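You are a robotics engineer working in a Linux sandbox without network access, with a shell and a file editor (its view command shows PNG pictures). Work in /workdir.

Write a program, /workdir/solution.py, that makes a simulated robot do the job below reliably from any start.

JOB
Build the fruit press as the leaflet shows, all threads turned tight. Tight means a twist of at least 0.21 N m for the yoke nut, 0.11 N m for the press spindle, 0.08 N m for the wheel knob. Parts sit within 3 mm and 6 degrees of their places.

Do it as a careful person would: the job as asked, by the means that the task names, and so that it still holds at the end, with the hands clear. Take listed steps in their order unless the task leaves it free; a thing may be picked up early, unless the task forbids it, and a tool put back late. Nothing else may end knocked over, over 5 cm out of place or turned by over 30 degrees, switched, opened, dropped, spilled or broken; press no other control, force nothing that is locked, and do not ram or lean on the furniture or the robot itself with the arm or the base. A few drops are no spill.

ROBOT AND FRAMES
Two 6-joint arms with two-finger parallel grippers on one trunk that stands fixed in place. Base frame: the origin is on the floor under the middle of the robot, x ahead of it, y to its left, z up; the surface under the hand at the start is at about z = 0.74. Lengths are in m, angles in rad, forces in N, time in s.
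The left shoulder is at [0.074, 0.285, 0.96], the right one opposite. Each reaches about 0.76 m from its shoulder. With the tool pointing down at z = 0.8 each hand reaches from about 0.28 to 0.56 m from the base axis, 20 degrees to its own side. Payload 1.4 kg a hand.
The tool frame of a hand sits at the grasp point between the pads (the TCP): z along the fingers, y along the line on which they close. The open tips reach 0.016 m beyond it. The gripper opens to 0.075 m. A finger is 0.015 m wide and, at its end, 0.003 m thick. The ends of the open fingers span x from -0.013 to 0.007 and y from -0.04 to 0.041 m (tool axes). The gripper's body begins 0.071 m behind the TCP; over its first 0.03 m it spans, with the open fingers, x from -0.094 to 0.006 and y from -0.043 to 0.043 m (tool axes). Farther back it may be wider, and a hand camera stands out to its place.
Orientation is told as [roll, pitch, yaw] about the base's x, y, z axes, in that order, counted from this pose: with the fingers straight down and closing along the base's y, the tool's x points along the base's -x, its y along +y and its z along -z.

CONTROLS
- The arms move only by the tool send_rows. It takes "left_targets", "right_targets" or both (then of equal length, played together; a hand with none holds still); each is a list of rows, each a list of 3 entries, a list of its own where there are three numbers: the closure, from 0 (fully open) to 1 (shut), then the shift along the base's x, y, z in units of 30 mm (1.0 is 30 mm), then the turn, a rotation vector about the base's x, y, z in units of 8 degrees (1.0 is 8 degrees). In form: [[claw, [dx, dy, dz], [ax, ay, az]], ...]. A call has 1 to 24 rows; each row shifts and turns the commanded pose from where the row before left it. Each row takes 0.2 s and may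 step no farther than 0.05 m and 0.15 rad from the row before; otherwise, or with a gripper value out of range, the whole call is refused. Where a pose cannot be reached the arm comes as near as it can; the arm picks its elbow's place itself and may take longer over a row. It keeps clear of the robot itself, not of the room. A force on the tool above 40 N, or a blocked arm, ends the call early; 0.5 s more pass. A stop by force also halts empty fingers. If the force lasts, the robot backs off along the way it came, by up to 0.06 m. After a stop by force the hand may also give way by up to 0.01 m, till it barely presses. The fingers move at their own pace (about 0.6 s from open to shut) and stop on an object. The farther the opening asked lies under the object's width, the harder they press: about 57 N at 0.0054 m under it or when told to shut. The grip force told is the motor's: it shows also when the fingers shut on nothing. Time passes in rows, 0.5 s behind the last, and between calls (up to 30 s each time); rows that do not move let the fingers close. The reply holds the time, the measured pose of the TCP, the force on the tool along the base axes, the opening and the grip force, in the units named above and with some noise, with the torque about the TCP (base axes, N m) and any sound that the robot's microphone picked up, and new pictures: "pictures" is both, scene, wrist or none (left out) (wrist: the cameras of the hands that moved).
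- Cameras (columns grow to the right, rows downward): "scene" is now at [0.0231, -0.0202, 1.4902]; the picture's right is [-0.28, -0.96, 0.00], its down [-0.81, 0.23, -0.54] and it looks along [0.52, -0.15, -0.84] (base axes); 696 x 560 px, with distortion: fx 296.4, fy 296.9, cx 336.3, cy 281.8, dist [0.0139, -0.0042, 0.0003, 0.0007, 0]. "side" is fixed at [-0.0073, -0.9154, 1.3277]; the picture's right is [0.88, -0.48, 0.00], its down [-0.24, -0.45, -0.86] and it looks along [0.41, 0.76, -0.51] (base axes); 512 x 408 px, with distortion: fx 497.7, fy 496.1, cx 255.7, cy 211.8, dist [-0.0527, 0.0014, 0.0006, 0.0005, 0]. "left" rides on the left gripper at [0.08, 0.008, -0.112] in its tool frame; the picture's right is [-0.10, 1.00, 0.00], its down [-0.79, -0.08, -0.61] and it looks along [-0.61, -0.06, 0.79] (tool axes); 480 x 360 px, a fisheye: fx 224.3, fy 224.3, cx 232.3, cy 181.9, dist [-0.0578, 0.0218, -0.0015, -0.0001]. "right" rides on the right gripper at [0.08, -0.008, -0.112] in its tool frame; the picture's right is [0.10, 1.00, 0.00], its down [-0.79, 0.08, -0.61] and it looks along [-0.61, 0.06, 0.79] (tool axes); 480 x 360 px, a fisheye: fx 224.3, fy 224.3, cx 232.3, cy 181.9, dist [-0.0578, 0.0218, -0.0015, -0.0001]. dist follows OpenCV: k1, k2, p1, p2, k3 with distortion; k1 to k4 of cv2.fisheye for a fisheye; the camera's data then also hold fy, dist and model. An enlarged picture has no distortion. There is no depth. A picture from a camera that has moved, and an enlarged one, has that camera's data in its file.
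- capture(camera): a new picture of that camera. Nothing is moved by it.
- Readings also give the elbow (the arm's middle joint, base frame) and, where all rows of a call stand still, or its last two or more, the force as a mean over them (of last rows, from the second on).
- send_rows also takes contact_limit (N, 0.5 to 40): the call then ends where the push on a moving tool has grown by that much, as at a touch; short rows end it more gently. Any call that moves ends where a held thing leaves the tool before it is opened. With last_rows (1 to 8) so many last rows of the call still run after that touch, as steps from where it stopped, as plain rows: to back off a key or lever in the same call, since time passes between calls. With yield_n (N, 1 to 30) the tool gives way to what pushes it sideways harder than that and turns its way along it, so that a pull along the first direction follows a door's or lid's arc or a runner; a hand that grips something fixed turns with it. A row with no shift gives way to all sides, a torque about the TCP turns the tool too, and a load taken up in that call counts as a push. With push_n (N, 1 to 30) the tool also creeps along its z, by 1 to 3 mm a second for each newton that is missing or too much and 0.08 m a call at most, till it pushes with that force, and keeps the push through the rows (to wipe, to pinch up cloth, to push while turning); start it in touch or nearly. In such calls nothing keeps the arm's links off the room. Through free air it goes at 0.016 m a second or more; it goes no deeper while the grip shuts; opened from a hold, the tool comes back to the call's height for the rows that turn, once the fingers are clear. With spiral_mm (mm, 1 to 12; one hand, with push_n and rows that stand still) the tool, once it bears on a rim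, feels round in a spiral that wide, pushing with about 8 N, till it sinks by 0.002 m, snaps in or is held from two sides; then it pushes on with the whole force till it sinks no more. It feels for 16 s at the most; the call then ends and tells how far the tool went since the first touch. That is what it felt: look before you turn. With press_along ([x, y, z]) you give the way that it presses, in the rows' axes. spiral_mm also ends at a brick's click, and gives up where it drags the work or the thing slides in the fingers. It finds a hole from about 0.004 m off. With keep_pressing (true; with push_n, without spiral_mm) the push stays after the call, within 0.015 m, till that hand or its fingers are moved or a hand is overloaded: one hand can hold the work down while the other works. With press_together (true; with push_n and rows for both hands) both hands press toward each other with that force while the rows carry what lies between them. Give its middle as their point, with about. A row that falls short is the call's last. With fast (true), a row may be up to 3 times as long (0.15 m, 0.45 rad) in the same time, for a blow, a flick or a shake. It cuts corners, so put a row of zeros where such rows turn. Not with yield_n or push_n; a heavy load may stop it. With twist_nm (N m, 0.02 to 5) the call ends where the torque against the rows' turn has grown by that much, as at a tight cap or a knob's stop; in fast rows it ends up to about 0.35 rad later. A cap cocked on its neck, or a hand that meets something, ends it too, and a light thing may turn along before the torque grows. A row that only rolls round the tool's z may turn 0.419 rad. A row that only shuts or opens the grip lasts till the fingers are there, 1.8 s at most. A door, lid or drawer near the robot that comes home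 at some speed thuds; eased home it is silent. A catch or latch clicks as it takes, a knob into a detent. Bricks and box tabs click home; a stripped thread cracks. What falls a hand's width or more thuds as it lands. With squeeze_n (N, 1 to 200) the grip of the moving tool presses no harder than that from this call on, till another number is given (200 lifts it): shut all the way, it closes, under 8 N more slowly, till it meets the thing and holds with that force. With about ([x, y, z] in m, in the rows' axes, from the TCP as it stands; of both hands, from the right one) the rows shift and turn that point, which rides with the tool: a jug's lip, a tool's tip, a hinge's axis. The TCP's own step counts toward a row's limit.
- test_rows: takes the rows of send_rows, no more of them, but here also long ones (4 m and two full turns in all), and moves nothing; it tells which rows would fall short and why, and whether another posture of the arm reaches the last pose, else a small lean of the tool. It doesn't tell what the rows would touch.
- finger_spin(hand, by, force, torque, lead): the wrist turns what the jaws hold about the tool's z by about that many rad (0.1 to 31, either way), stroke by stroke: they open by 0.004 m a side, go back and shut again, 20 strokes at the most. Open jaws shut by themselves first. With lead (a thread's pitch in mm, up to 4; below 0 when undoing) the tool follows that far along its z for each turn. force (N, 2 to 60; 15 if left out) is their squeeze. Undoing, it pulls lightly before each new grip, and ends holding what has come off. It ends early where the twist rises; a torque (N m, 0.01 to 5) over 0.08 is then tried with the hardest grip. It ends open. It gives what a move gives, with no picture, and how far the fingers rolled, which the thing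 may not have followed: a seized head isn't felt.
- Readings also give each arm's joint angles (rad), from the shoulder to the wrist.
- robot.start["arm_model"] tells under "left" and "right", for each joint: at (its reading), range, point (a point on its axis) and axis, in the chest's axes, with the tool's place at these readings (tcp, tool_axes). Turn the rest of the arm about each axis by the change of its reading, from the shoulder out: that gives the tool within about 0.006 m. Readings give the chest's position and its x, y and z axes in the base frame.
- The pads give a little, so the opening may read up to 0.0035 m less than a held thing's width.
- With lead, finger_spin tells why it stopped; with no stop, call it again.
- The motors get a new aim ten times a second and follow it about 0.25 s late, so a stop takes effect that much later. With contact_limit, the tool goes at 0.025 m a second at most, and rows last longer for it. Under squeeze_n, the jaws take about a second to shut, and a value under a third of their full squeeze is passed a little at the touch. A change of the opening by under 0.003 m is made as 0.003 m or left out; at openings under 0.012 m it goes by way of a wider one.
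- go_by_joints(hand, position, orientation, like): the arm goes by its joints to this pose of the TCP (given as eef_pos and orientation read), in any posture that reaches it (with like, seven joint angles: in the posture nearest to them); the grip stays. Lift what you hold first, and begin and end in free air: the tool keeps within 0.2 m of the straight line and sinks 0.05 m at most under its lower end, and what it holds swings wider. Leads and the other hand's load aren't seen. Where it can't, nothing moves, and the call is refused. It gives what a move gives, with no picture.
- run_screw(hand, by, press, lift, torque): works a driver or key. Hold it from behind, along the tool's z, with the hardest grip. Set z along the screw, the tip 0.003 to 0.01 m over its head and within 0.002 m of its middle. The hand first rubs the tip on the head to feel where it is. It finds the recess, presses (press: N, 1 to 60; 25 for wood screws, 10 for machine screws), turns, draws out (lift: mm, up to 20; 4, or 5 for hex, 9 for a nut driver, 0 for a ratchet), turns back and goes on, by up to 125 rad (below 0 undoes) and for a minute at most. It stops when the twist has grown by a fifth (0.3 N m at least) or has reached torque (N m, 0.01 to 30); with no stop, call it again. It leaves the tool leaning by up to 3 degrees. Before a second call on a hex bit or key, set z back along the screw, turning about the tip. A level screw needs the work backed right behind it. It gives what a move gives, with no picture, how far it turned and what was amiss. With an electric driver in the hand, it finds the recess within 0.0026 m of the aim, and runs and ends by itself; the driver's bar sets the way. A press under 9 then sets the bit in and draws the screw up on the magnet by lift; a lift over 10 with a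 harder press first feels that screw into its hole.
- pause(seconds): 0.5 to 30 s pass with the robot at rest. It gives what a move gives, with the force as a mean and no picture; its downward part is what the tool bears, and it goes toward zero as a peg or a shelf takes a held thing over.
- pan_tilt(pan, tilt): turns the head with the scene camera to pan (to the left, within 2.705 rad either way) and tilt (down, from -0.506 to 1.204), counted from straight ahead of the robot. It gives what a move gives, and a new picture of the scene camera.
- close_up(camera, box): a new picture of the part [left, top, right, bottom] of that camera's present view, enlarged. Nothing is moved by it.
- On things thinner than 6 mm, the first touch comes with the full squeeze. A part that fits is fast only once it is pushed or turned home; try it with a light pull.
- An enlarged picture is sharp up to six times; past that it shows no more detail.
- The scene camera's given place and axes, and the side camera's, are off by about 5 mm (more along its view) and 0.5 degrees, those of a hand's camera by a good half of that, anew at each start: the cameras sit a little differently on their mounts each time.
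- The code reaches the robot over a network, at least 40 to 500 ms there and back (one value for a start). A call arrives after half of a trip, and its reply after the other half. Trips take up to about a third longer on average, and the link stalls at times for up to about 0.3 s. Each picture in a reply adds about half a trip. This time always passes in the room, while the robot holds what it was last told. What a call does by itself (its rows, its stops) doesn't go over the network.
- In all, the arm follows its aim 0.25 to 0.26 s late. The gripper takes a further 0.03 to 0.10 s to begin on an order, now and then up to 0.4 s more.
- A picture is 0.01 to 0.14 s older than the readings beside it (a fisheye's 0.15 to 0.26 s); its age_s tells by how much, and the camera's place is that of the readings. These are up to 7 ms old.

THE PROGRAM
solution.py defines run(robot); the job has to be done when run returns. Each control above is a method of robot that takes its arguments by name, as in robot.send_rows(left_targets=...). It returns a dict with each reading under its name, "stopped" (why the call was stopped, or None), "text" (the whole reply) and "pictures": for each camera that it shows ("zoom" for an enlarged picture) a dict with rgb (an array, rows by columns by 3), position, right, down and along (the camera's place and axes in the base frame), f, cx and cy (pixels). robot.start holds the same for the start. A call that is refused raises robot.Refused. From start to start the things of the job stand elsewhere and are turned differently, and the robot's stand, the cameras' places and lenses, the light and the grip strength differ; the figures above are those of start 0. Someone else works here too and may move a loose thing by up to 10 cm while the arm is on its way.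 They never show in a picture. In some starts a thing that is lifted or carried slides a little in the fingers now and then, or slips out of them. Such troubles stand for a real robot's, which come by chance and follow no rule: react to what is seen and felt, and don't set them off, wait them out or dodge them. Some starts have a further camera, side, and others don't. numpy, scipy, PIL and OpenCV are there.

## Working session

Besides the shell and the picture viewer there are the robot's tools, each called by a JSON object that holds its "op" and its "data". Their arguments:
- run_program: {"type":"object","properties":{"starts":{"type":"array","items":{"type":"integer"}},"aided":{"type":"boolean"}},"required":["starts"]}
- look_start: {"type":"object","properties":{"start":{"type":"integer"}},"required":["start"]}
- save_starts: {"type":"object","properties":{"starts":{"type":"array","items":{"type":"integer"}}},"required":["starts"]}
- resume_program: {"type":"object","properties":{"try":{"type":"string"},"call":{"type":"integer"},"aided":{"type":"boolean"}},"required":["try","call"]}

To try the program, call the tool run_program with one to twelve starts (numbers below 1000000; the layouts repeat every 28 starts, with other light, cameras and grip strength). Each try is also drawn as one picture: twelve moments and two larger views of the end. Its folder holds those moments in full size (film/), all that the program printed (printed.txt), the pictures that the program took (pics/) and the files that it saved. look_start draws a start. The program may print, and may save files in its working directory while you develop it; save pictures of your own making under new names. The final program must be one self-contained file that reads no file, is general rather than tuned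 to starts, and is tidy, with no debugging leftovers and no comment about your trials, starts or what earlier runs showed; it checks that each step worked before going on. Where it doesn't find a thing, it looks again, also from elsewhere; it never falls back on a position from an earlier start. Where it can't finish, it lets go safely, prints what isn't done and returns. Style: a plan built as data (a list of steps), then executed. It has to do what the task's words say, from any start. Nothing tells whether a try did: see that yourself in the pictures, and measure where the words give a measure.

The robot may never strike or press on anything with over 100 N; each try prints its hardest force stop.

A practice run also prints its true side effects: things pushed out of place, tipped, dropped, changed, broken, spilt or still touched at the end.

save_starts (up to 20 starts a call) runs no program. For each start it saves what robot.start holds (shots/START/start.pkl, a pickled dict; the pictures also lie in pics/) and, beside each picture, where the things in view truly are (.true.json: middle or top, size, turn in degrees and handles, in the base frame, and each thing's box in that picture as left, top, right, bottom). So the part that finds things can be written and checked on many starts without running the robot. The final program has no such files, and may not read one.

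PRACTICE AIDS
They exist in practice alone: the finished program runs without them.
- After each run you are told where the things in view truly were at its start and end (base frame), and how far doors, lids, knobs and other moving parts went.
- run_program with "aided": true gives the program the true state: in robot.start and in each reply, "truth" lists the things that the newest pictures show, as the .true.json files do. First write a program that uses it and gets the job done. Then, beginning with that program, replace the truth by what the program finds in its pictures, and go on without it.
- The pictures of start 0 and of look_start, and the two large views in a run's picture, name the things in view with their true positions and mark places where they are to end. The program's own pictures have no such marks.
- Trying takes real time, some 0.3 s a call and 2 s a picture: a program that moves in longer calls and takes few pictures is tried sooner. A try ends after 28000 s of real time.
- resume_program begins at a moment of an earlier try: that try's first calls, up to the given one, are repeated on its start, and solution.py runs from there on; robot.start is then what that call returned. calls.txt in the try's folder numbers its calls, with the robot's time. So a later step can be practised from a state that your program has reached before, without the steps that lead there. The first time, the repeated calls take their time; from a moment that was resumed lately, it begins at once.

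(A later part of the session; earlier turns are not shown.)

```bash
cd /workdir; cat dev/sm.py | head -40; python3 dev/sm.py runs/031_start13 | cut -c1-200 | tail -60
```

```text
import sys,re
# compact summary of a run's log: one line per carry
for d in sys.argv[1:]:
    print('==',d); cur=None; out=[]
    for l in open(d+'/log.txt'):
        m=re.match(r'\[(\d+)\] (.*)',l)
        if not m:
            if re.match(r'\w+[.\w]*: ',l): out.append('  !'+l.strip()[:150])
            continue
        n,t=int(m[1]),m[2]
        if t.startswith('CARRY'): cur=dict(n=n,looks=0,moves=0,put=None); out.append(f"{n} "+re.sub(r' (tilt|gaps|cost)','',t[6:].split(' to ')[0])+(' >table' if 'to table' in t else ' >home' if ('to rack' in t or 'to holder' in t) else ''))
        elif t.startswith('STATE put') and cur: cur['put']=n; cur['looks0']=cur['looks']; out[-1]+=f' put@{t.split()[4]}'
        elif t.startswith('STATE carry'): out[-1]+=f' @{t.split()[4]}'
        elif t.startswith('STATE screw') and out: out[-1]+=f' screw@{t.split()[4]}'
        elif t.startswith(' LOOK') and cur: cur['looks']+=1
        elif t.startswith('PLACED'): out[-1]+=f" calls {(cur['put'] or n)-cur['n']}+{n-(cur['put'] or n)} looks {cur['looks']} "+t[t.index('('):]
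        elif t.startswith(('PULL','MISSING','FOUND','TEXT','missing','NOTE','SCREW')) and t!='missing []' and t.strip()!='TEXT None stops so far: 1': out.append(f'  {n} {t[:130]}')
    print('\n'.join(out))
57 knob right 0/0 10/10 1.3 >table @56 put@65 calls 8+9 looks 4 (0.8 0.5 0.0 0.0 0.0 0.0)
  74 PULL (-166.6 -33.6 0.0)
  87 PULL (-166.5 -34.3 0.0)
  108 TEXT stopped in row 2 (right hand): the arm was blocked; the commanded pose is now the measured one stopped in row 2 (right hand):
  113 PULL (-108.1 -20.4 0.0)
139 sieve left 20/20 10/10 2.4 @138 put@147 calls 8+11 looks 5 (-1.1 0.3 -0.6 -0.1 -0.2 0.2)
158 press block right 40/40 10/10 6.3 @157 put@166 calls 8+12 looks 5 (2.6 0.3 -0.5 0.0 -0.7 -0.0)
178 thrust cap right 10/11 10/10 1.4 @177 put@185 calls 7+11 looks 5 (-0.2 -0.3 0.3 -0.6 1.1 0.0)
196 yoke right 10/10 10/10 1.9 @195 put@203 calls 7+9 looks 4 (-0.2 -0.4 -0.4 0.1 -0.1 -0.1)
212 first nut right 0/0 10/10 3.9 @211
  218 NOTE mishap the fingers do not get around the first nut
  218 NOTE slide second nut left 60 (783 223 748) (-100.0 0.0 0.0)
  238 NOTE mishap the second nut is not where it was
  238 MISSING second nut []
  247 FOUND second nut (758 221 748) tilt 0 None
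  247 NOTE still missing []
247 first nut right 0/0 10/10 4.5 @240 put@256 screw@265
  275 NOTE mishap the first nut is not where it was
  275 MISSING first nut []
  286 FOUND first nut (393 -151 902) tilt 1 None
  286 NOTE still missing []
  286 NOTE slide second nut left 50 (757 221 748) (-60.0 -0.0 0.0)
  303 NOTE mishap the second nut is not where it was
  303 MISSING second nut []
  312 FOUND second nut (762 223 748) tilt 0 None
  312 NOTE still missing []
312 first nut right 7/10 10/10 3.0 @305 put@318 screw@326
  334 NOTE mishap the fingers have lost the first nut
  334 NOTE slide second nut left 50 (762 223 748) (-100.0 0.0 0.0)
  351 NOTE mishap the second nut is not where it was
  351 MISSING second nut []
  360 FOUND second nut (767 222 748) tilt 0 None
  360 NOTE still missing [] screw@367
  408 NOTE mishap the first nut does not get tight
  408 NOTE slide second nut left 50 (767 222 748) (-60.0 -0.0 0.0)
  425 NOTE mishap the second nut is not where it was
  425 MISSING second nut []
  434 FOUND second nut (769 222 748) tilt 0 None
  434 NOTE still missing [] screw@440
  461 NOTE mishap the first nut does not get tight
  461 NOTE slide second nut left 55 (767 218 748) (-100.0 -0.0 0.0)
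  478 NOTE mishap the second nut is not where it was
  478 MISSING second nut []
  487 FOUND second nut (731 211 748) tilt 0 None
  487 NOTE still missing [] screw@493
  494 TEXT stopped in row 4 (right hand): the torque grew by the amount asked; the commanded pose is now the measured one stopped in row
  496 TEXT stopped in row 4 (right hand): the torque grew by the amount asked; the commanded pose is now the measured one stopped in row
  497 SCREWED first nut True screw@507
  508 TEXT stopped in row 8 (right hand): the torque grew by the amount asked; the commanded pose is now the measured one stopped in row
  510 TEXT stopped in row 4 (right hand): the torque grew by the amount asked; the commanded pose is now the measured one stopped in row
  511 SCREWED first nut True screw@520
  524 TEXT stopped in row 8 (right hand): the torque grew by the amount asked; the commanded pose is now the measured one stopped in row
  526 TEXT stopped in row 4 (right hand): the torque grew by the amount asked; the commanded pose is now the measured one stopped in row
  527 SCREWED first nut True
531 second nut left 50/50 10/10 12.5 @530
  539 NOTE mishap the fingers do not get around the second nut
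539 second nut left 50/50 10/10 12.1 @539 put@546 screw@561
  563 TEXT None heard: thud
  !lib.Blocked: the fingers have lost the second nut
  !lib.Missing: the second nut is not where it was
```

```bash
cd /workdir; sed -n '/^\[212\]/,/^\[275\]/p' runs/031_start13/log.txt | cut -c1-200
```

```text
[212]  LOOK r corr (0.1 -0.2 0.2) (-0.2 -0.1 0.0) base:539/77/73(-0.3 -0.2 0.0) yoke:515/81/72(0.0 -0.6 -0.4) sieve:772/75/74 block:89/83/81 0.3s
[212] PLACED yoke (-0.2 -0.4 -0.4 0.1 -0.1 -0.1)
[212] STEP screw the two nuts tight
[212] CARRY first nut right tilt 0/0 gaps 10/10 cost 3.9 to press base (-94 0 156)
[212] STATE carry 6d3c60918a5b call 211 t 325.9
[213]  r rows18 z72 lag (3.9 -0.2 5.9) (0.8 -0.8 0.1) F (1 2 1) M (-0.01 0.03 -0.03) w50.0
[214]  LOOK r corr (-0.2 -1.1 -0.5) (-0.3 -0.0 -0.2) sieve:628/62/59 base:462/66/62 block:164/73/62 yoke:105/90/85 0.2s
[215]  LOOK r corr (0.1 -0.0 0.2) (0.0 0.0 -0.0) nut:154/68/62(-0.4 0.4 0.0) base:307/62/34 0.1s
[216]  r rows9 z40 lag (-0.3 0.2 -1.4) (-0.2 0.4 -0.2) F (-1 -0 0) M (0.00 0.07 -0.01) w50.0
[217]  LOOK r corr (0.5 0.4 1.8) (0.2 -0.1 0.0) nut:154/67/64(-0.1 0.2 0.0) base:193/40/33 0.1s
[218]  r rows5 z31 lag (2.0 2.6 10.1) (0.6 -0.4 0.1) F (-1 -1 -1) M (0.00 0.02 -0.06) w50.0
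[218] NOTE mishap the fingers do not get around the first nut
[218] STATE recover 6abf858e5779 call 218 t 335.8
[218] NOTE slide second nut left 60 (783 223 748) (-100.0 0.0 0.0)
[218] STATE slide 6abf858e5779 call 218 t 335.8
[219]  r rows2 z35 lag (1.6 2.1 8.2) (0.1 -0.4 0.2) F (-4 -4 -0) M (0.04 -0.01 -0.06) w50.0
[221]  r rows26 z568 lag (-2.7 -0.3 2.0) (0.1 -0.9 -0.3) F (-1 1 -1) M (-0.02 -0.03 0.00) w50.0
[223]  l rows25 z48 lag (3.8 -1.9 1.9) (-0.0 -0.2 0.5) F (-4 0 1) M (0.04 0.01 0.02) w12.3
[224]  LOOK l corr (2.1 1.8 4.9) (-0.7 -0.1 0.4) hoop:209/79/76 wheel:201/70/68 nut:79/63/61 0.1s
[225]  LOOK l corr (-0.2 -0.4 0.9) (0.2 -0.4 -0.1) nut:156/56/55(0.7 0.2 0.0) hoop:89/94/87 0.1s
[226]  l rows9 z41 lag (-0.2 0.3 -0.4) (-0.2 0.4 0.1) F (-4 0 1) M (-0.03 0.06 -0.01) w12.3
[227]  LOOK l corr (0.1 -0.1 0.5) (0.2 -0.2 -0.0) nut:156/56/45(0.9 0.4 0.0) hoop:98/91/87 0.1s
[228]  l rows3 z32 lag (-1.1 0.3 1.6) (-0.2 0.2 0.1) F (-5 0 2) M (0.02 0.03 0.02) w12.3
[229]  l rows3 z30 lag (1.2 0.2 -0.6) (0.4 0.0 -0.5) F (-4 -0 4) M (0.02 -0.02 0.04) w12.3
[230]  l rows11 z32 lag (2.3 2.1 0.8) (0.5 -0.4 0.0) F (3 -0 3) M (0.02 -0.04 0.02) w12.3
[231]  l rows8 z17 lag (-3.8 -0.7 -14.2) (0.8 1.6 -0.1) F (4 -0 1) M (0.00 -0.02 0.00) w12.3
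[232]  l rows9 z17 lag (-5.9 -0.5 -14.7) (0.5 2.1 0.2) F (3 0 0) M (0.01 0.02 -0.03) w12.3
[233]  l rows1 z17 lag (0.6 0.1 0.9) (-0.1 -0.2 0.1) F (2 -0 -0) M (0.00 0.07 0.01) w12.3
[234]  l rows1 z17 lag (0.6 0.0 0.8) (-0.0 -0.2 0.1) F (1 0 -1) M (-0.01 0.05 -0.01) w12.3
[235]  l rows6 z40 lag (-1.5 -2.3 -5.5) (0.0 0.2 0.0) F (2 -0 -2) M (0.02 -0.03 0.02) w12.3
[236]  LOOK l corr (-1.2 0.1 -2.6) (-0.9 0.9 0.3) nut:122/20/8(0.0 0.0 0.0) hoop:301/79/76 wheel:149/73/68 0.1s
[237]  LOOK l corr (-0.1 0.0 0.1) (-0.0 0.0 -0.0) nut:114/21/8(0.0 0.0 0.0) hoop:290/79/74 wheel:149/73/67 0.1s
[238]  LOOK l corr (-0.0 0.1 -0.3) (0.2 0.1 0.1) nut:63/23/16(0.0 0.0 0.0) hoop:237/77/69 wheel:51/82/80 0.1s
[238] NOTE mishap the second nut is not where it was
[238] STATE recover 7a9222b3565b call 235 t 366.8
[238] MISSING second nut []
[239]  l rows6 z124 lag (0.6 -2.7 -2.1) (0.1 -0.1 -0.0) F (0 1 -0) M (-0.02 -0.06 -0.04) w12.3
[240]  l rows15 z555 lag (-2.2 -1.3 3.0) (-0.2 -1.2 -0.1) F (0 1 -3) M (-0.05 -0.08 -0.01) w12.3
[247] FOUND second nut (758 221 748) tilt 0 None
[247] NOTE still missing []
[247] CARRY first nut right tilt 0/0 gaps 10/10 cost 4.5 to press base (-94 0 156)
[247] STATE carry cb402197999a call 240 t 373.0
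[249]  r rows27 z70 lag (1.3 -0.8 3.9) (0.2 -0.3 0.1) F (-2 -2 1) M (0.02 0.01 0.01) w50.0
[250]  LOOK r corr (-0.4 0.2 -1.6) (-0.1 0.0 0.1) sieve:919/63/60 base:432/67/62 block:165/76/65 yoke:98/88/80 0.2s
[251]  LOOK r corr (0.2 -0.0 0.4) (0.0 -0.0 -0.0) nut:155/70/65(-0.4 0.1 0.0) base:289/56/34 0.1s
[252]  r rows9 z35 lag (-1.3 -0.3 -6.4) (-0.4 0.6 -0.2) F (-0 -1 1) M (-0.01 0.03 -0.01) w50.0
[253]  r rows14 z41 lag (-0.9 1.3 -0.5) (-0.2 0.1 -0.1) F (-0 -0 1) M (0.03 0.04 -0.02) w50.0
[254]  LOOK r corr (0.4 -0.3 1.1) (0.0 -0.0 -0.0) nut:154/69/67(-0.4 0.6 0.0) base:199/44/34 0.1s
[255]  r rows4 z19 lag (-1.4 0.1 -1.5) (-0.2 0.1 -0.1) F (1 1 1) M (0.02 0.04 -0.02) w50.0
[256]  r rows1 z16 lag (-0.3 -1.2 -2.6) (-0.2 -0.0 0.1) F (0 0 2) M (0.04 0.02 -0.03) w29.0
[256] STATE put 247575671006 call 256 t 392.7
[257]  r rows2 z23 lag (-1.0 -1.7 -3.4) (-0.6 0.4 0.1) F (-1 -2 -1) M (0.04 -0.02 -0.04) w29.0
[258]  r rows21 z206 lag (1.2 0.5 -0.5) (-0.4 0.0 0.1) F (1 0 0) M (0.00 0.05 -0.02) w29.0
[259]  LOOK r corr (0.3 1.2 -1.1) (0.2 0.1 0.1) base:488/77/73(-1.0 -0.6 0.0) sieve:538/65/61 yoke:273/74/58 block:73/74/67 held 152/58/54 d(2.0 0.2 0.1 0.2 0.1 0.0) 0.3s
[260]  r rows9 z194 lag (0.4 1.5 -1.5) (0.1 0.3 0.0) F (0 -1 1) M (-0.02 0.00 0.02) w29.0
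[261]  r rows14 z195 lag (0.4 0.6 -1.2) (0.1 0.0 0.0) F (0 -1 0) M (0.01 0.04 -0.02) w29.0
[262]  LOOK r corr (-0.1 -0.2 -0.3) (-0.1 0.0 0.0) base:512/79/76(-0.1 0.0 0.0) sieve:510/67/63 yoke:241/79/74 block:65/84/81 held 150/61/59 d(-0.1 0.1 -0.0 0.1 0.3 0.0) 0.2s
[263]  r rows13 z187 lag (-0.7 0.6 3.2) (-0.1 0.2 0.1) F (1 1 6) M (0.08 0.01 -0.04) w29.0
[264]  r rows2 z187 lag (-0.7 0.6 5.1) (-0.1 0.2 0.1) F (1 1 7) M (0.10 0.01 0.01) w29.0
[265]  r rows3 z187 lag (-0.6 0.4 10.8) (-0.2 -0.3 0.2) F (1 1 10) M (0.12 0.04 0.03) w29.0
[265] STATE screw 529c473f3fa1 call 265 t 410.7
[267]  r rows25 z187 lag (1.3 2.0 5.3) (0.8 -0.4 0.2) F (2 -0 2) M (0.01 -0.02 0.04) w29.0
[268]  r rows13 z186 lag (-0.1 -0.1 -0.5) (-0.3 -0.1 0.1) F (0 -1 1) M (-0.01 -0.02 0.00) w50.0
[269]  r rows9 z186 lag (1.3 1.0 3.7) (0.4 -0.1 0.1) F (2 0 -0) M (-0.06 0.04 0.04) w0.0
[270]  r rows1 z186 lag (-0.3 1.5 0.1) (-0.1 0.1 -0.1) F (-0 -0 -1) M (-0.01 -0.06 0.04) w0.0
[271]  r rows1 z188 lag (0.4 2.5 1.2) (0.4 -0.2 -0.0) F (2 1 0) M (0.00 -0.02 0.00) w49.7
[272]  r rows6 z213 lag (0.3 2.5 2.6) (0.3 0.1 -0.0) F (-1 0 -2) M (-0.03 -0.01 0.04) w49.7
[273]  LOOK r corr (-0.6 0.5 0.8) (0.1 -0.0 0.0) base:620/71/62(0.4 -0.2 0.0) nut:155/18/9(0.2 -0.1 0.0) rack:587/90/72 sieve:349/71/59 0.5s
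[274]  LOOK r corr (0.0 0.1 0.0) (-0.0 -0.0 -0.0) base:617/71/63(0.0 0.0 0.0) nut:154/18/10(0.0 0.0 0.0) rack:585/91/76 sieve:347/70/57 0.4s
[275]  LOOK r corr (0.4 -0.1 0.5) (-0.0 -0.1 0.1) base:302/71/62(0.3 0.3 0.0) nut:59/28/14(0.4 0.3 0.0) sieve:401/56/52 rack:235/88/79 0.3s
```

View /workdir/runs/031_start13/film.png

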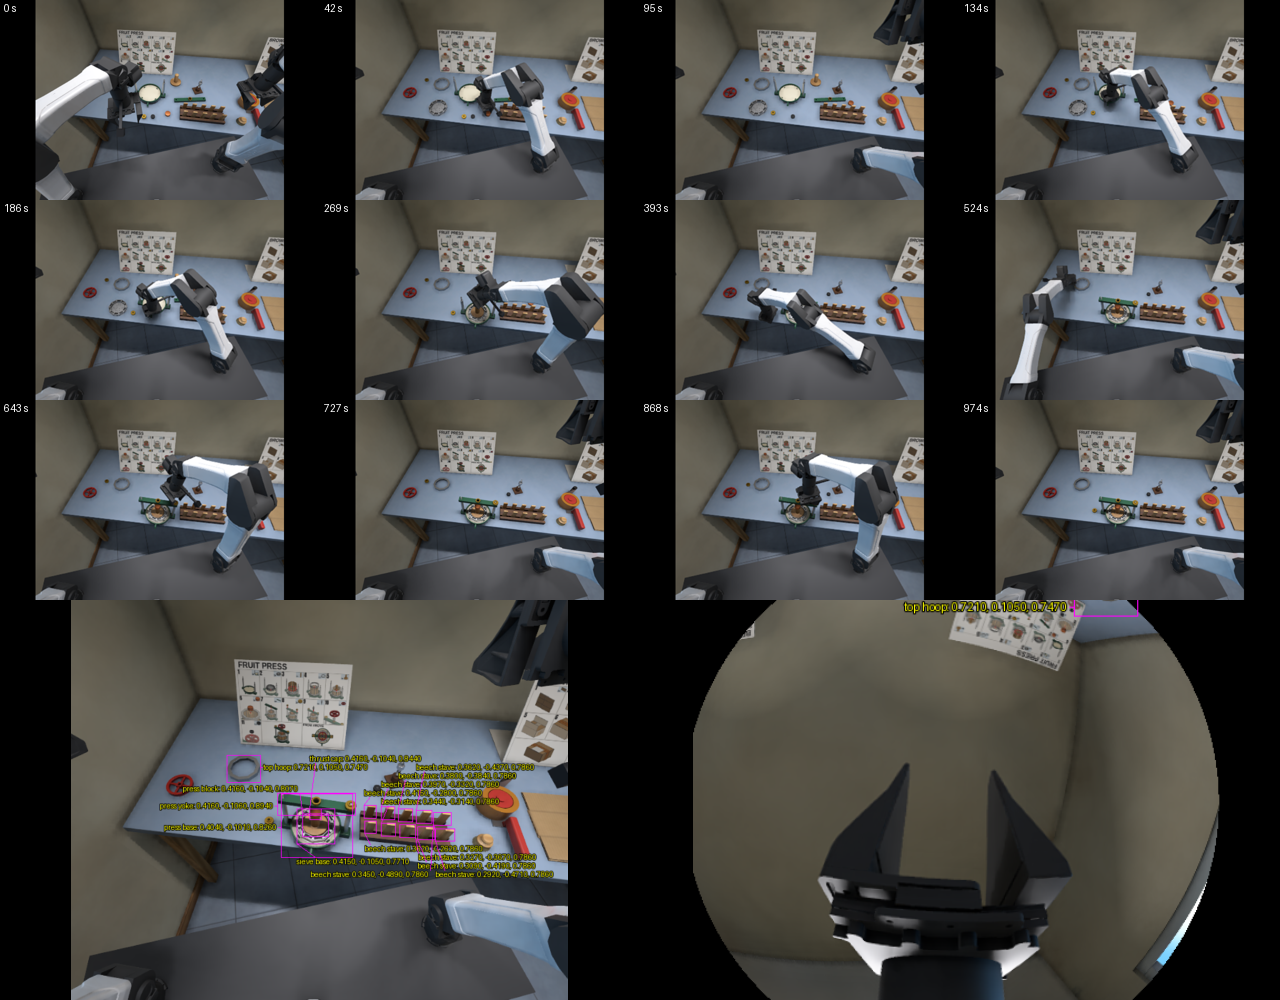

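```bash
cd /workdir; python3 dev/sm.py runs/031_start12 runs/031_start7 runs/031_start0 | cut -c1-150 | grep -v 'torque grew\|still missing \[\]$' 
```

```text
== runs/031_start12
  38 FOUND hand wheel (166 493 746) tilt 0 None
38 thrust cap left 0/0 10/10 1.4 >table @36 put@44 calls 6+10 looks 4 (1.2 0.3 0.0 0.0 0.0 0.0)
54 second nut left 0/0 10/10 1.1 >table @53
  61 NOTE mishap the second nut is not where it was
  61 MISSING second nut []
  70 FOUND second nut (422 -57 748) tilt 0 None
  70 PULL (-140.1 -96.4 0.0)
  92 PULL (-81.3 -58.2 0.0)
  113 PULL (-51.2 -31.3 0.0)
  131 TEXT None right hand out of reach, approached as far as the arm can: row 1 (row 1: the arm would meet the robot's body; short by 0
  132 TEXT None right hand out of reach, approached as far as the arm can: row 1 (row 1: the arm would meet the robot's body; short by 0
  133 TEXT None right hand out of reach, approached as far as the arm can: row 1 (row 1: the arm would meet the robot's body; short by 0
  134 TEXT None right hand out of reach, approached as far as the arm can: row 1 (row 1: the arm would meet the robot's body; short by 0
  135 TEXT None right hand out of reach, approached as far as the arm can: row 1 (row 1: the arm would meet the robot's body; short by 0
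139 sieve left 0/0 10/10 1.1 @138
  141 TEXT None right hand out of reach, approached as far as the arm can: row 6 (row 6: joint 4 at its end (1 is at the shoulder); shor put@149 calls
161 press block left 50/50 10/10 9.4 @160
  167 NOTE mishap the fingers do not get around the press block
167 press block left 50/50 10/10 9.8 @167 put@174 calls 7+26 looks 9 (-1.9 -1.1 -0.4 -0.2 -0.7 0.0)
200 thrust cap left 0/1 10/10 1.3 @199 put@208 calls 8+12 looks 5 (-0.2 0.1 -0.2 1.0 -0.9 -0.0)
  220 NOTE slide yoke right 20 (573 -142 752) (-3.7 29.8 0.0)
  237 NOTE mishap the yoke is not where it was
  237 MISSING yoke []
  246 FOUND yoke (573 -143 752) tilt 0 None
  246 NOTE slide yoke right 25 (573 -143 752) (-3.7 29.8 0.0)
  260 NOTE slid (563 -130 752)
  260 NOTE slide yoke right 20 (563 -130 752) (-3.7 29.8 0.0)
  276 NOTE mishap the yoke is not where it was
  276 MISSING yoke []
  285 FOUND yoke (573 -142 752) tilt 0 None
  285 NOTE slide yoke right 20 (573 -142 752) (-3.7 29.8 0.0)
  298 NOTE slid (563 -129 752)
  298 NOTE slide yoke right 20 (563 -129 752) (-3.7 29.8 0.0)
  315 NOTE mishap the yoke is not where it was
  315 MISSING yoke []
  324 FOUND yoke (573 -142 752) tilt 0 None
  324 NOTE slide yoke right 25 (573 -142 752) (27.6 -11.7 0.0)
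  338 NOTE slid (573 -142 752)
  338 NOTE slide yoke right 25 (573 -142 752) (27.7 -11.6 0.0)
  353 NOTE slid (573 -142 752)
  353 NOTE slide yoke right 20 (573 -142 752) (-3.7 29.8 0.0)
  368 NOTE slid (564 -130 752)
  368 NOTE slide yoke right 15 (564 -130 752) (-3.7 29.8 0.0)
  385 NOTE mishap the yoke is not where it was
  385 MISSING yoke []
  394 FOUND yoke (573 -142 752) tilt 0 None
  394 NOTE slide yoke right 25 (573 -142 752) (-3.7 29.8 0.0)
  408 NOTE slid (564 -129 752)
  408 NOTE slide yoke right 15 (564 -129 752) (-3.7 29.8 0.0)
  424 NOTE mishap the yoke is not where it was
  424 MISSING yoke []
  432 FOUND yoke (573 -142 752) tilt 0 None
  432 NOTE slide yoke right 15 (573 -142 752) (-3.7 29.8 0.0)
  448 NOTE mishap the yoke is not where it was
  448 MISSING yoke []
  457 FOUND yoke (573 -142 752) tilt 0 None
  457 NOTE slide yoke right 20 (573 -142 752) (27.6 -11.7 0.0)
  471 NOTE slid (574 -142 752)
  471 NOTE slide yoke right 20 (574 -142 752) (-3.9 29.7 0.0)
  486 NOTE slid (563 -129 752)
  486 NOTE slide yoke right 15 (563 -129 752) (-3.7 29.8 0.0)
  !lib.Missing: the yoke is not where it was
== runs/031_start7
13 first nut right 0/0 10/10 1.1 >table @6 put@25
  27 TEXT stopped in row 1 (right hand): the held thing left the tool; the commanded pose is now the measured one stopped in row 1 (rig
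  28 NOTE mishap the right arm stopped in row 1 (right hand): the held thing left the tool; the commanded pose is now the measured one
  31 MISSING None ['first nut']
  40 FOUND first nut (352 -115 748) tilt 0 None
40 first nut right 0/0 10/10 1.4 >table @33 put@46 calls 6+9 looks 4 (-2.9 2.5 0.0 0.0 0.0 0.0)
55 second nut right 0/0 10/10 1.2 >table @54 put@62 calls 7+10 looks 4 (-1.3 -1.5 0.0 0.0 0.0 0.0)
72 knob right 0/0 10/10 1.2 >table @71 put@79 calls 7+9 looks 4 (-1.3 1.5 0.0 0.0 0.0 -0.0)
  88 PULL (-159.9 -4.2 0.0)
120 sieve left 0/0 10/10 1.7 @119 put@134 calls 14+13 looks 8 (-0.3 0.2 -0.8 -0.4 -0.2 0.0)
147 press block right 20/20 10/10 2.8 @146 put@154 calls 7+12 looks 5 (1.0 0.8 -0.3 0.1 -0.8 -0.0)
166 thrust cap right 0/1 10/10 2.1 @165 put@173 calls 7+12 looks 5 (0.2 -0.1 -0.4 -0.2 -1.3 0.0)
185 yoke right 0/0 10/10 2.1 @184 put@192 calls 7+15 looks 5 (-0.4 0.2 -0.6 -0.5 -0.3 -0.0)
207 second nut right 0/0 10/10 1.5 @206 put@214 screw@223
  255 SCREWED second nut True calls 7+45 looks 5 (0.3 -0.1 0.5 -0.5 0.6 -2.6)
259 first nut right 10/10 10/10 3.3 @258 put@266 screw@274
  282 NOTE mishap the fingers have lost the first nut screw@289
  309 NOTE mishap the first nut does not get tight screw@317
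  324 SCREWED first nut True screw@335
  349 NOTE mishap the first nut does not get tight screw@355
  370 NOTE mishap the first nut does not get tight
  375 NOTE mishap the fingers do not get around the first nut screw@383
  393 NOTE mishap the first nut does not get tight screw@402
  !lib.Failed: the first nut does not get tight
== runs/031_start0
10 thrust cap right 0/0 10/10 1.1 >table @6 put@22 calls 12+9 looks 7 (-0.4 1.3 0.0 0.0 0.0 0.0)
31 knob right 0/0 10/10 1.2 >table @30 put@38 calls 7+9 looks 4 (-1.3 -1.4 0.0 0.0 0.0 0.0)
  47 PULL (-116.1 -30.2 0.0)
  65 TEXT stopped in row 2 (right hand): the arm was blocked; the commanded pose is now the measured one stopped in row 2 (right hand):
  70 PULL (-75.8 -25.5 0.0)
  89 TEXT stopped in row 2 (right hand): the arm was blocked; the commanded pose is now the measured one stopped in row 2 (right hand):
  94 PULL (-38.3 -11.6 0.0)
115 sieve right 0/0 10/10 2.1 @114 put@122 calls 7+12 looks 5 (0.5 -0.5 -0.4 0.2 0.1 -0.1)
134 press block right 0/0 10/10 1.7 @133 put@142 calls 8+12 looks 5 (-0.1 -1.0 -0.1 -0.4 0.1 0.0)
154 thrust cap right 0/0 10/10 1.2 @153 put@161 calls 7+11 looks 5 (-0.2 0.0 0.0 -0.1 1.4 -0.0)
172 yoke right 0/0 10/10 1.7 @171 put@179 calls 7+15 looks 5 (-0.4 0.6 -0.3 -0.9 -0.3 -0.0)
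194 second nut right 0/0 10/10 1.5 @193 put@200 screw@207
  240 SCREWED second nut True calls 6+44 looks 5 (-0.1 0.1 0.3 -0.8 0.3 -24.8)
244 first nut left 30/30 10/10 6.0 @243 put@257 screw@266
  348 SCREWED first nut True calls 13+95 looks 8 (0.3 0.0 1.1 0.1 1.6 -21.7)
352 spindle right 20/20 10/10 3.6 @351 calls 5+0 looks 3 (-283.1 -206.2 -105.1 -0.5 -0.1 -72.9)
357 spindle right 20/20 10/10 3.6 @354 put@364 screw@372
  400 SCREWED spindle True calls 7+40 looks 5 (0.3 -0.4 1.3 -0.2 -0.2 179.8)
404 hand wheel left 40/40 10/10 8.1 @403 put@411 calls 7+14 looks 6 (-0.3 0.1 0.7 -0.4 0.1 -0.3)
425 knob right 20/20 6/10 3.9 @424 put@436
  457 NOTE mishap the knob is not where it was
  457 MISSING knob []
  511 NOTE mishap the knob is not where it was
  511 MISSING knob []
  565 NOTE mishap the knob is not where it was
  565 MISSING knob []
  591 FOUND spindle (657 -232 785) tilt 87 None
  591 NOTE mishap no hand gets at the knob
  591 NOTE mishap no hand gets at the knob
  591 NOTE mishap no hand gets at the knob
  !lib.Failed: no hand gets at the knob
```

```bash
cd /workdir; sed -n '/^\[364\]/,/^\[457\]/p' runs/031_start0/log.txt | cut -c1-190 | sed 's/; the commanded pose.*//'; tail -25 runs/031_start0/printed.txt | cut -c1-300
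```

```text
[364]  r rows1 z90 lag (-0.5 0.1 -2.0) (0.1 0.3 0.0) F (-2 0 1) M (0.01 -0.01 0.01) w20.9
[364] STATE put c6e95fb337d8 call 364 t 779.6
[365]  r rows4 z130 lag (-1.8 0.9 -4.0) (0.2 1.0 0.0) F (-0 -0 -2) M (0.00 -0.02 0.00) w20.9
[366]  r rows17 z265 lag (-0.5 -3.7 0.4) (-0.3 0.3 -0.0) F (2 1 -0) M (0.01 0.03 0.00) w20.7
[367]  LOOK r corr (-0.5 -1.4 -2.8) (-0.6 0.3 0.1) base:413/76/63(0.1 1.9 0.0) yoke:538/83/69 sieve:504/77/76 block:103/85/75 held 287/65/55 d(-1.0 -0.1 -0.1 -0.2 -1.1 -0.4) 0.4s
[368]  r rows11 z253 lag (-1.3 0.4 -2.9) (-0.3 0.7 0.0) F (3 0 -0) M (0.00 0.03 -0.02) w20.7
[369]  r rows14 z255 lag (-0.9 0.4 -0.7) (-0.0 0.2 0.4) F (2 0 -0) M (0.01 0.08 0.04) w20.7
[370]  LOOK r corr (-0.4 0.1 -0.0) (-0.0 0.0 -0.0) base:406/78/66(0.1 0.2 0.0) yoke:517/81/74 sieve:447/74/73 block:113/80/66 held 287/66/56 d(-0.1 0.0 0.1 0.0 -0.0 0.1) 0.4s
[371]  r rows13 z243 lag (-0.6 -0.3 -0.9) (-0.1 -0.1 0.3) F (2 -0 -0) M (0.00 0.05 0.00) w20.7
[372]  r rows11 z214 lag (-0.3 -0.4 3.2) (-0.2 -0.1 0.2) F (1 0 7) M (0.11 0.13 0.01) w20.7
[372] STATE screw 1b7e5525b4d7 call 372 t 800.9
[373]  r rows18 z210 lag (-0.3 -0.0 -0.1) (-1.4 0.8 0.6) F (-3 -3 -2) M (0.12 0.22 0.05) w20.7
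[374]  r rows11 z213 lag (1.3 -0.2 0.4) (-0.3 -0.5 0.1) F (-2 -1 2) M (-0.03 0.03 -0.07) w41.8
[375]  r rows7 z210 lag (-0.5 -1.5 0.6) (-1.8 0.6 0.7) F (-1 -2 -3) M (-0.10 0.45 0.05) w20.7
[376]  r rows11 z213 lag (1.9 0.4 0.5) (-0.1 -0.7 0.3) F (1 0 1) M (0.03 0.01 0.00) w41.8
[377]  r rows7 z209 lag (-0.5 -1.1 1.3) (-1.7 0.8 0.2) F (-2 -3 -3) M (0.05 0.30 0.07) w20.7
[378]  r rows11 z213 lag (1.0 0.2 1.7) (0.1 -0.7 0.3) F (0 -0 1) M (-0.04 0.02 -0.04) w41.8
[379]  r rows7 z209 lag (-0.3 -1.1 -0.8) (-1.7 1.1 0.4) F (-1 -3 -4) M (0.08 0.11 0.04) w20.7
[380]  r rows11 z209 lag (0.6 0.1 -0.2) (0.1 -0.7 0.2) F (1 -0 0) M (0.00 0.03 -0.04) w41.8
[381]  r rows7 z205 lag (-0.5 -0.9 -2.9) (-1.3 1.1 0.4) F (-1 -2 -4) M (0.04 0.31 0.05) w20.7
[382]  r rows11 z209 lag (1.6 -0.1 0.7) (-0.2 -0.4 0.2) F (-0 0 1) M (0.00 -0.01 0.00) w41.8
[383]  r rows7 z205 lag (-0.3 -1.8 -1.4) (-1.6 1.0 0.5) F (-2 -3 -2) M (0.04 0.12 0.03) w20.7
[384]  r rows11 z208 lag (0.6 1.1 0.7) (0.3 -0.7 0.2) F (-0 -0 1) M (0.00 0.07 0.00) w41.8
[385]  r rows7 z203 lag (-0.5 -1.1 -2.6) (-1.5 1.2 -0.1) F (-5 -2 -3) M (0.22 -0.06 0.04) w20.7
[386]  r rows11 z206 lag (0.9 0.7 0.9) (0.0 -0.6 0.2) F (0 -1 -0) M (0.01 0.04 -0.02) w41.8
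[387]  r rows7 z202 lag (-0.3 -1.1 -2.3) (-1.6 1.3 -0.0) F (-4 -3 -4) M (0.22 -0.09 0.04) w20.7
[388]  r rows11 z204 lag (0.3 0.8 0.1) (-0.0 -0.6 0.2) F (-0 -0 2) M (-0.01 0.06 -0.03) w41.8
[389]  r rows7 z200 lag (-0.3 -0.9 -3.2) (-1.7 1.4 0.0) F (-5 -4 -4) M (0.28 -0.39 0.07) w20.7
[390]  r rows11 z205 lag (0.8 0.1 1.8) (0.1 -0.7 0.2) F (-0 -0 1) M (0.00 0.02 -0.03) w41.8
[391]  r rows17 z201 lag (-0.4 -0.7 -0.9) (-1.6 1.1 0.3) F (-3 -2 -4) M (0.14 -0.04 0.04) w20.7
[392]  r rows11 z204 lag (0.9 -0.2 2.1) (-0.1 -0.7 0.0) F (0 0 0) M (0.01 0.03 -0.01) w41.8
[393]  r rows17 z199 lag (-0.3 -1.0 -1.0) (-1.6 1.0 0.4) F (-3 -3 -3) M (0.18 0.01 0.05) w20.7
[394]  r rows11 z201 lag (0.6 -0.7 0.8) (0.0 -0.6 -0.0) F (-2 -1 0) M (0.02 0.04 -0.02) w41.8
[395] TEXT stopped in row 17 (right hand): the torque grew by the amount asked
[397]  r rows11 z199 lag (-1.6 -2.9 0.4) (0.2 0.5 0.8) F (0 1 1) M (0.03 0.04 -0.01) w41.8
[398]  r rows12 z199 lag (-1.4 -2.6 0.2) (0.4 1.1 0.8) F (0 0 1) M (-0.01 0.01 -0.03) w41.8
[399] TEXT stopped in row 3 (right hand): the torque grew by the amount asked
[400] SCREWED spindle True
[401]  r rows1 z198 lag (0.0 0.0 0.0) (0.0 0.0 0.0) F (-1 0 -2) M (-0.03 -0.01 -0.15) w20.7
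[402]  r rows1 z198 lag (-0.4 -0.3 -0.1) (0.0 0.2 0.0) F (-2 -0 -0) M (0.01 0.00 0.00) w41.8
[403]  r rows7 z235 lag (-1.5 -0.9 -4.3) (-0.2 0.8 0.1) F (-1 -0 -1) M (0.00 -0.03 -0.01) w41.8
[404]  LOOK r corr (-0.1 0.6 1.7) (0.1 -0.2 -0.2) base:400/77/61(0.1 -0.3 0.0) spindle:253/61/59(0.5 -0.3 -1.0) yoke:525/84/72 sieve:517/79/76 0.3s
[404] PLACED spindle (0.3 -0.4 1.3 -0.2 -0.2 179.8)
[404] STEP set the wheel on the spindle
[404] CARRY hand wheel left tilt 40/40 gaps 10/10 cost 8.1 to spindle (0 0 82)
[404] STATE carry 93537b6e6216 call 403 t 901.6
[405]  r rows9 z547 lag (-5.4 -2.3 -4.9) (0.3 0.2 1.1) F (0 1 -2) M (-0.01 -0.04 0.04) w41.8
[406]  l rows24 z51 lag (-0.1 -0.3 6.6) (-0.3 -1.1 1.7) F (-2 -0 1) M (0.00 -0.01 -0.02) w30.0
[407]  LOOK l corr (1.6 -2.1 -0.2) (-0.9 -0.2 -0.3) wheel:479/71/64 hoop:120/65/58 0.1s
[408]  LOOK l corr (-0.2 0.1 -1.2) (0.1 0.1 -0.0) wheel:956/56/51(-1.9 0.3 0.0) 0.1s
[409]  l rows9 z40 lag (-0.5 0.8 0.5) (0.3 -0.2 0.8) F (-0 -1 0) M (0.02 0.06 0.00) w30.0
[410]  l rows5 z18 lag (0.1 -0.0 0.1) (-0.0 -0.3 0.0) F (0 -1 1) M (0.04 0.04 0.04) w30.0
[411]  l rows1 z18 lag (-0.2 -0.1 -0.5) (0.0 0.0 0.0) F (-1 0 3) M (-0.14 0.04 -0.02) w8.0
[411] STATE put 599c85c4948d call 411 t 918.3
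[412]  l rows4 z46 lag (-15.0 0.9 -23.2) (0.5 4.2 -0.2) F (-3 1 -4) M (0.08 -0.01 -0.02) w7.8
[413]  l rows21 z244 lag (-3.0 5.6 -11.0) (2.1 1.1 0.3) F (-0 -0 -3) M (0.07 -0.16 -0.01) w7.8
[414]  LOOK l corr (0.5 2.8 -0.6) (0.5 -0.6 -0.0) base:224/69/48(0.7 -0.6 0.0) yoke:521/85/70 rack:394/87/77 sieve:183/79/72 held 746/61/46 d(0.9 0.1 -0.3 1.9 -0.0 -0.7) 0.5s
[415]  l rows12 z234 lag (0.1 2.1 -11.5) (1.3 0.7 0.4) F (3 -4 -1) M (0.11 -0.11 0.01) w7.8
[416]  l rows14 z241 lag (-0.0 2.4 -4.5) (0.7 0.4 0.1) F (3 -3 -1) M (0.12 -0.11 -0.03) w7.8
[417]  LOOK l corr (-0.1 0.3 -1.2) (0.1 0.1 -0.0) base:188/67/48(-0.1 0.2 0.0) yoke:537/84/71 rack:393/88/79 spindle:182/74/61 held 749/60/46 d(0.2 -0.1 -0.2 0.1 -0.1 -0.1) 0.5s
[418]  l rows14 z232 lag (-0.5 1.2 -1.5) (0.6 0.5 0.2) F (3 -4 -1) M (0.10 -0.12 0.04) w7.8
[419]  LOOK l corr (0.4 0.1 0.1) (-0.0 -0.1 0.1) base:186/66/49(-0.0 0.2 0.0) yoke:526/82/65 rack:395/87/79 spindle:131/74/60 held 753/61/44 d(0.2 -0.1 -0.4 0.0 -0.1 -0.0) 0.4s
[420]  l rows11 z223 lag (0.0 -0.7 2.5) (-0.4 0.0 -0.1) F (2 -3 -2) M (0.12 -0.09 0.03) w7.8
[421]  l rows4 z216 lag (-0.4 -0.4 3.4) (-0.6 -0.0 -0.1) F (3 -4 -0) M (0.07 -0.06 -0.01) w7.8
[422]  l rows1 z215 lag (-0.6 0.4 -0.8) (-0.0 0.2 0.2) F (4 -4 2) M (0.04 -0.01 0.00) w7.8
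[423]  l rows1 z215 lag (-0.6 0.5 -1.1) (0.0 0.2 0.2) F (1 -1 -1) M (0.00 0.00 -0.02) w29.8
[424]  l rows6 z243 lag (-0.9 0.8 0.3) (-0.2 0.1 0.2) F (-3 3 -1) M (-0.03 -0.03 0.01) w29.8
[425]  LOOK l corr (0.0 0.3 -2.2) (0.2 0.2 0.1) wheel:921/53/51(-0.8 0.8 0.9) base:203/66/48(-0.2 0.3 0.0) spindle:93/46/45(-0.5 0.5 0.3) rack:394/87/81 0.4s
[425] PLACED hand wheel (-0.3 0.1 0.7 -0.4 0.1 -0.3)
[425] STEP screw the knob tight
[425] CARRY knob right tilt 20/20 gaps 6/10 cost 3.9 to spindle (0 0 96)
[425] STATE carry aa431f71fc1e call 424 t 948.0
[426]  l rows1 z243 lag (-0.2 0.7 0.9) (-0.2 0.2 0.2) F (-1 -1 0) M (0.01 0.00 0.02) w29.8
[427]  l rows14 z546 lag (-0.5 2.4 2.5) (0.0 -0.4 0.9) F (-1 -1 1) M (0.03 -0.05 0.03) w29.8
[428]  r rows17 z125 lag (-2.1 -2.0 -9.7) (-0.0 1.6 0.9) F (-1 -1 1) M (0.01 0.03 -0.04) w38.8
[429]  LOOK r corr (1.3 -0.4 -0.1) (-0.1 -0.3 0.2) sieve:410/66/59 base:387/76/73 yoke:236/78/58 nut:126/51/38 0.2s
[430]  LOOK r corr (-0.0 -0.3 -0.0) (0.0 0.0 -0.0) knob:171/59/51(0.2 0.6 0.0) base:526/69/61 sieve:301/79/66 yoke:67/60/43 0.2s
[431]  r rows13 z40 lag (-0.9 -0.9 -2.5) (-0.2 0.4 0.2) F (1 -0 1) M (0.01 0.09 -0.02) w38.8
[432]  r rows13 z41 lag (-0.8 0.1 -1.4) (0.1 0.1 -0.1) F (0 0 1) M (-0.01 0.07 -0.03) w38.8
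[433]  LOOK r corr (1.4 0.1 -0.0) (0.2 -0.1 0.1) knob:172/46/41(-0.9 -0.7 0.0) base:355/67/49 sieve:51/90/86 hoop:41/77/45 0.1s
[434]  r rows13 z42 lag (-0.5 0.4 -0.3) (-0.0 -0.0 0.0) F (1 0 1) M (-0.01 0.06 -0.01) w38.8
[435]  r rows4 z20 lag (-0.1 0.4 -0.0) (-0.1 0.0 0.0) F (0 0 0) M (0.00 0.02 -0.02) w38.8
[436]  r rows1 z19 lag (-0.1 0.1 -0.5) (0.1 -0.1 0.0) F (2 1 4) M (-0.04 0.00 -0.03) w24.9
[436] STATE put c66b11277e85 call 436 t 974.0
[437]  r rows6 z119 lag (2.1 1.0 1.1) (-0.1 -0.3 0.0) F (-2 -1 -2) M (0.06 -0.04 0.01) w24.9
[438]  r rows11 z263 lag (2.5 -0.1 4.8) (0.2 -0.6 -0.5) F (1 -0 0) M (0.03 -0.01 -0.03) w24.9
[439]  LOOK r corr (-1.8 0.9 -0.6) (-0.1 0.5 -0.1) base:186/84/80(0.0 -0.2 0.0) wheel:962/60/53 sieve:378/77/74 hoop:302/78/68 held 143/47/38 d(5.0 0.4 -6.0 -0.0 0.2 0.4) 0.3s
[440]  r rows9 z249 lag (-0.8 0.8 -2.7) (0.0 0.6 0.3) F (2 0 0) M (0.03 0.03 0.01) w24.9
[441]  r rows14 z250 lag (0.1 0.1 -1.2) (-0.0 0.1 0.2) F (2 1 2) M (0.02 0.04 0.00) w24.9
[442]  LOOK r corr (0.1 0.1 -0.4) (-0.0 0.0 0.0) base:205/85/83(0.0 0.1 0.0) wheel:851/58/53 sieve:383/79/76 hoop:299/77/65 held 145/48/32 d(0.2 -0.0 -0.2 -0.0 -0.1 0.0) 0.3s
[443]  r rows13 z242 lag (-0.5 0.5 2.7) (0.3 -0.2 0.3) F (1 0 2) M (0.04 0.01 -0.06) w24.7
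[444]  r rows2 z242 lag (-0.4 0.5 3.6) (0.3 -0.2 0.3) F (2 0 2) M (0.03 0.03 -0.02) w24.7
[444] STATE xscrew 6b56c0d98956 call 444 t 992.4
[445]  r rows2 z242 lag (-0.4 0.5 3.6) (0.3 -0.2 0.0) F (2 1 2) M (0.03 0.03 0.00) w24.7
[445] AT probe 3 0.5
[446]  r rows3 z242 lag (-0.4 0.5 6.4) (0.5 -0.8 0.0) F (1 0 4) M (0.00 0.03 0.00) w24.7
[446] AT probe 6 0.3
[446] AT stroke 2.0943951023931953 h 0.007834913972564861
[447]  r rows1 z242 lag (-0.4 0.5 6.4) (0.5 -0.8 0.0) F (1 0 5) M (0.01 0.04 0.01) w24.7
[447] AT grip 0 h 7.8 yaw -0.0 M 0.01 F (1 0 5) w 24.7
[448]  r rows16 z239 lag (-1.7 -1.1 0.8) (-0.4 0.2 0.0) F (-3 -2 0) M (0.04 -0.01 0.03) w24.7
[448] AT turned 0 h 5.2 yaw 120.0 M 0.03 F (-3 -2 0) w 24.7
[449]  r rows11 z235 lag (0.1 -0.3 -2.7) (-0.1 0.3 0.2) F (-1 0 0) M (-0.03 0.03 -0.06) w46.7
[450]  LOOK r corr (-0.0 0.7 1.0) (0.1 -0.1 0.1) knob:172/19/11(0.2 -0.4 -0.1) wheel:782/53/42 base:390/85/84 sieve:268/80/74 0.4s
[450] AT seen 0 False 7.4
[451]  r rows1 z235 lag (0.7 0.0 -3.9) (0.0 0.2 0.4) F (2 0 2) M (0.02 0.03 -0.01) w0.0
[451] AT grip 1 h 4.6 yaw -0.5 M -0.01 F (2 0 2) w 0.0
[452]  r rows1 z234 lag (0.1 0.2 -0.3) (-0.1 0.1 0.0) F (-3 -0 1) M (0.02 0.00 -0.03) w0.0
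[453]  r rows1 z233 lag (0.6 0.7 -1.2) (-0.1 -0.0 0.1) F (-1 -0 1) M (0.00 0.03 0.03) w46.5
[454]  r rows6 z265 lag (1.0 0.4 -1.4) (-0.0 -0.0 0.1) F (-2 -0 -2) M (0.03 0.00 -0.01) w46.5
[455]  LOOK r corr (-0.6 -0.1 1.5) (0.0 -0.1 0.1) base:275/81/78(-0.1 0.0 0.0) knob:171/26/17(0.2 0.1 -0.2) spindle:86/31/15(0.1 0.1 -0.2) wheel:860/57/51 0.4s
[456]  LOOK r corr (0.1 0.1 -0.2) (0.0 0.0 0.0) base:283/81/79(-0.1 0.0 0.0) knob:171/26/18(-0.0 0.1 -0.2) spindle:113/31/15(-0.0 0.1 -0.2) wheel:861/58/53 0.4s
[457]  LOOK r corr (-0.4 0.1 0.8) (0.1 0.0 -0.0) base:265/73/69(-0.0 0.2 0.0) knob:86/25/18(-0.2 0.0 0.0) spindle:57/32/16(-0.2 0.3 0.1) wheel:424/63/60 0.3s
[591] lib.Failed: no hand gets at the knob
['screw the spindle down tight', 'screw the knob tight']
```

```bash
cd /workdir; python3 - <<'E'
import cv2,numpy as np
ims=[cv2.resize(cv2.imread(f'runs/031_start0/ov/{n:04d}.jpg'),(620,620)) for n in (433,439,442,450)]
cv2.imwrite('v/a.png',np.vstack([np.hstack(ims[:2]),np.hstack(ims[2:])]))
E
```

```text
(no output)
```

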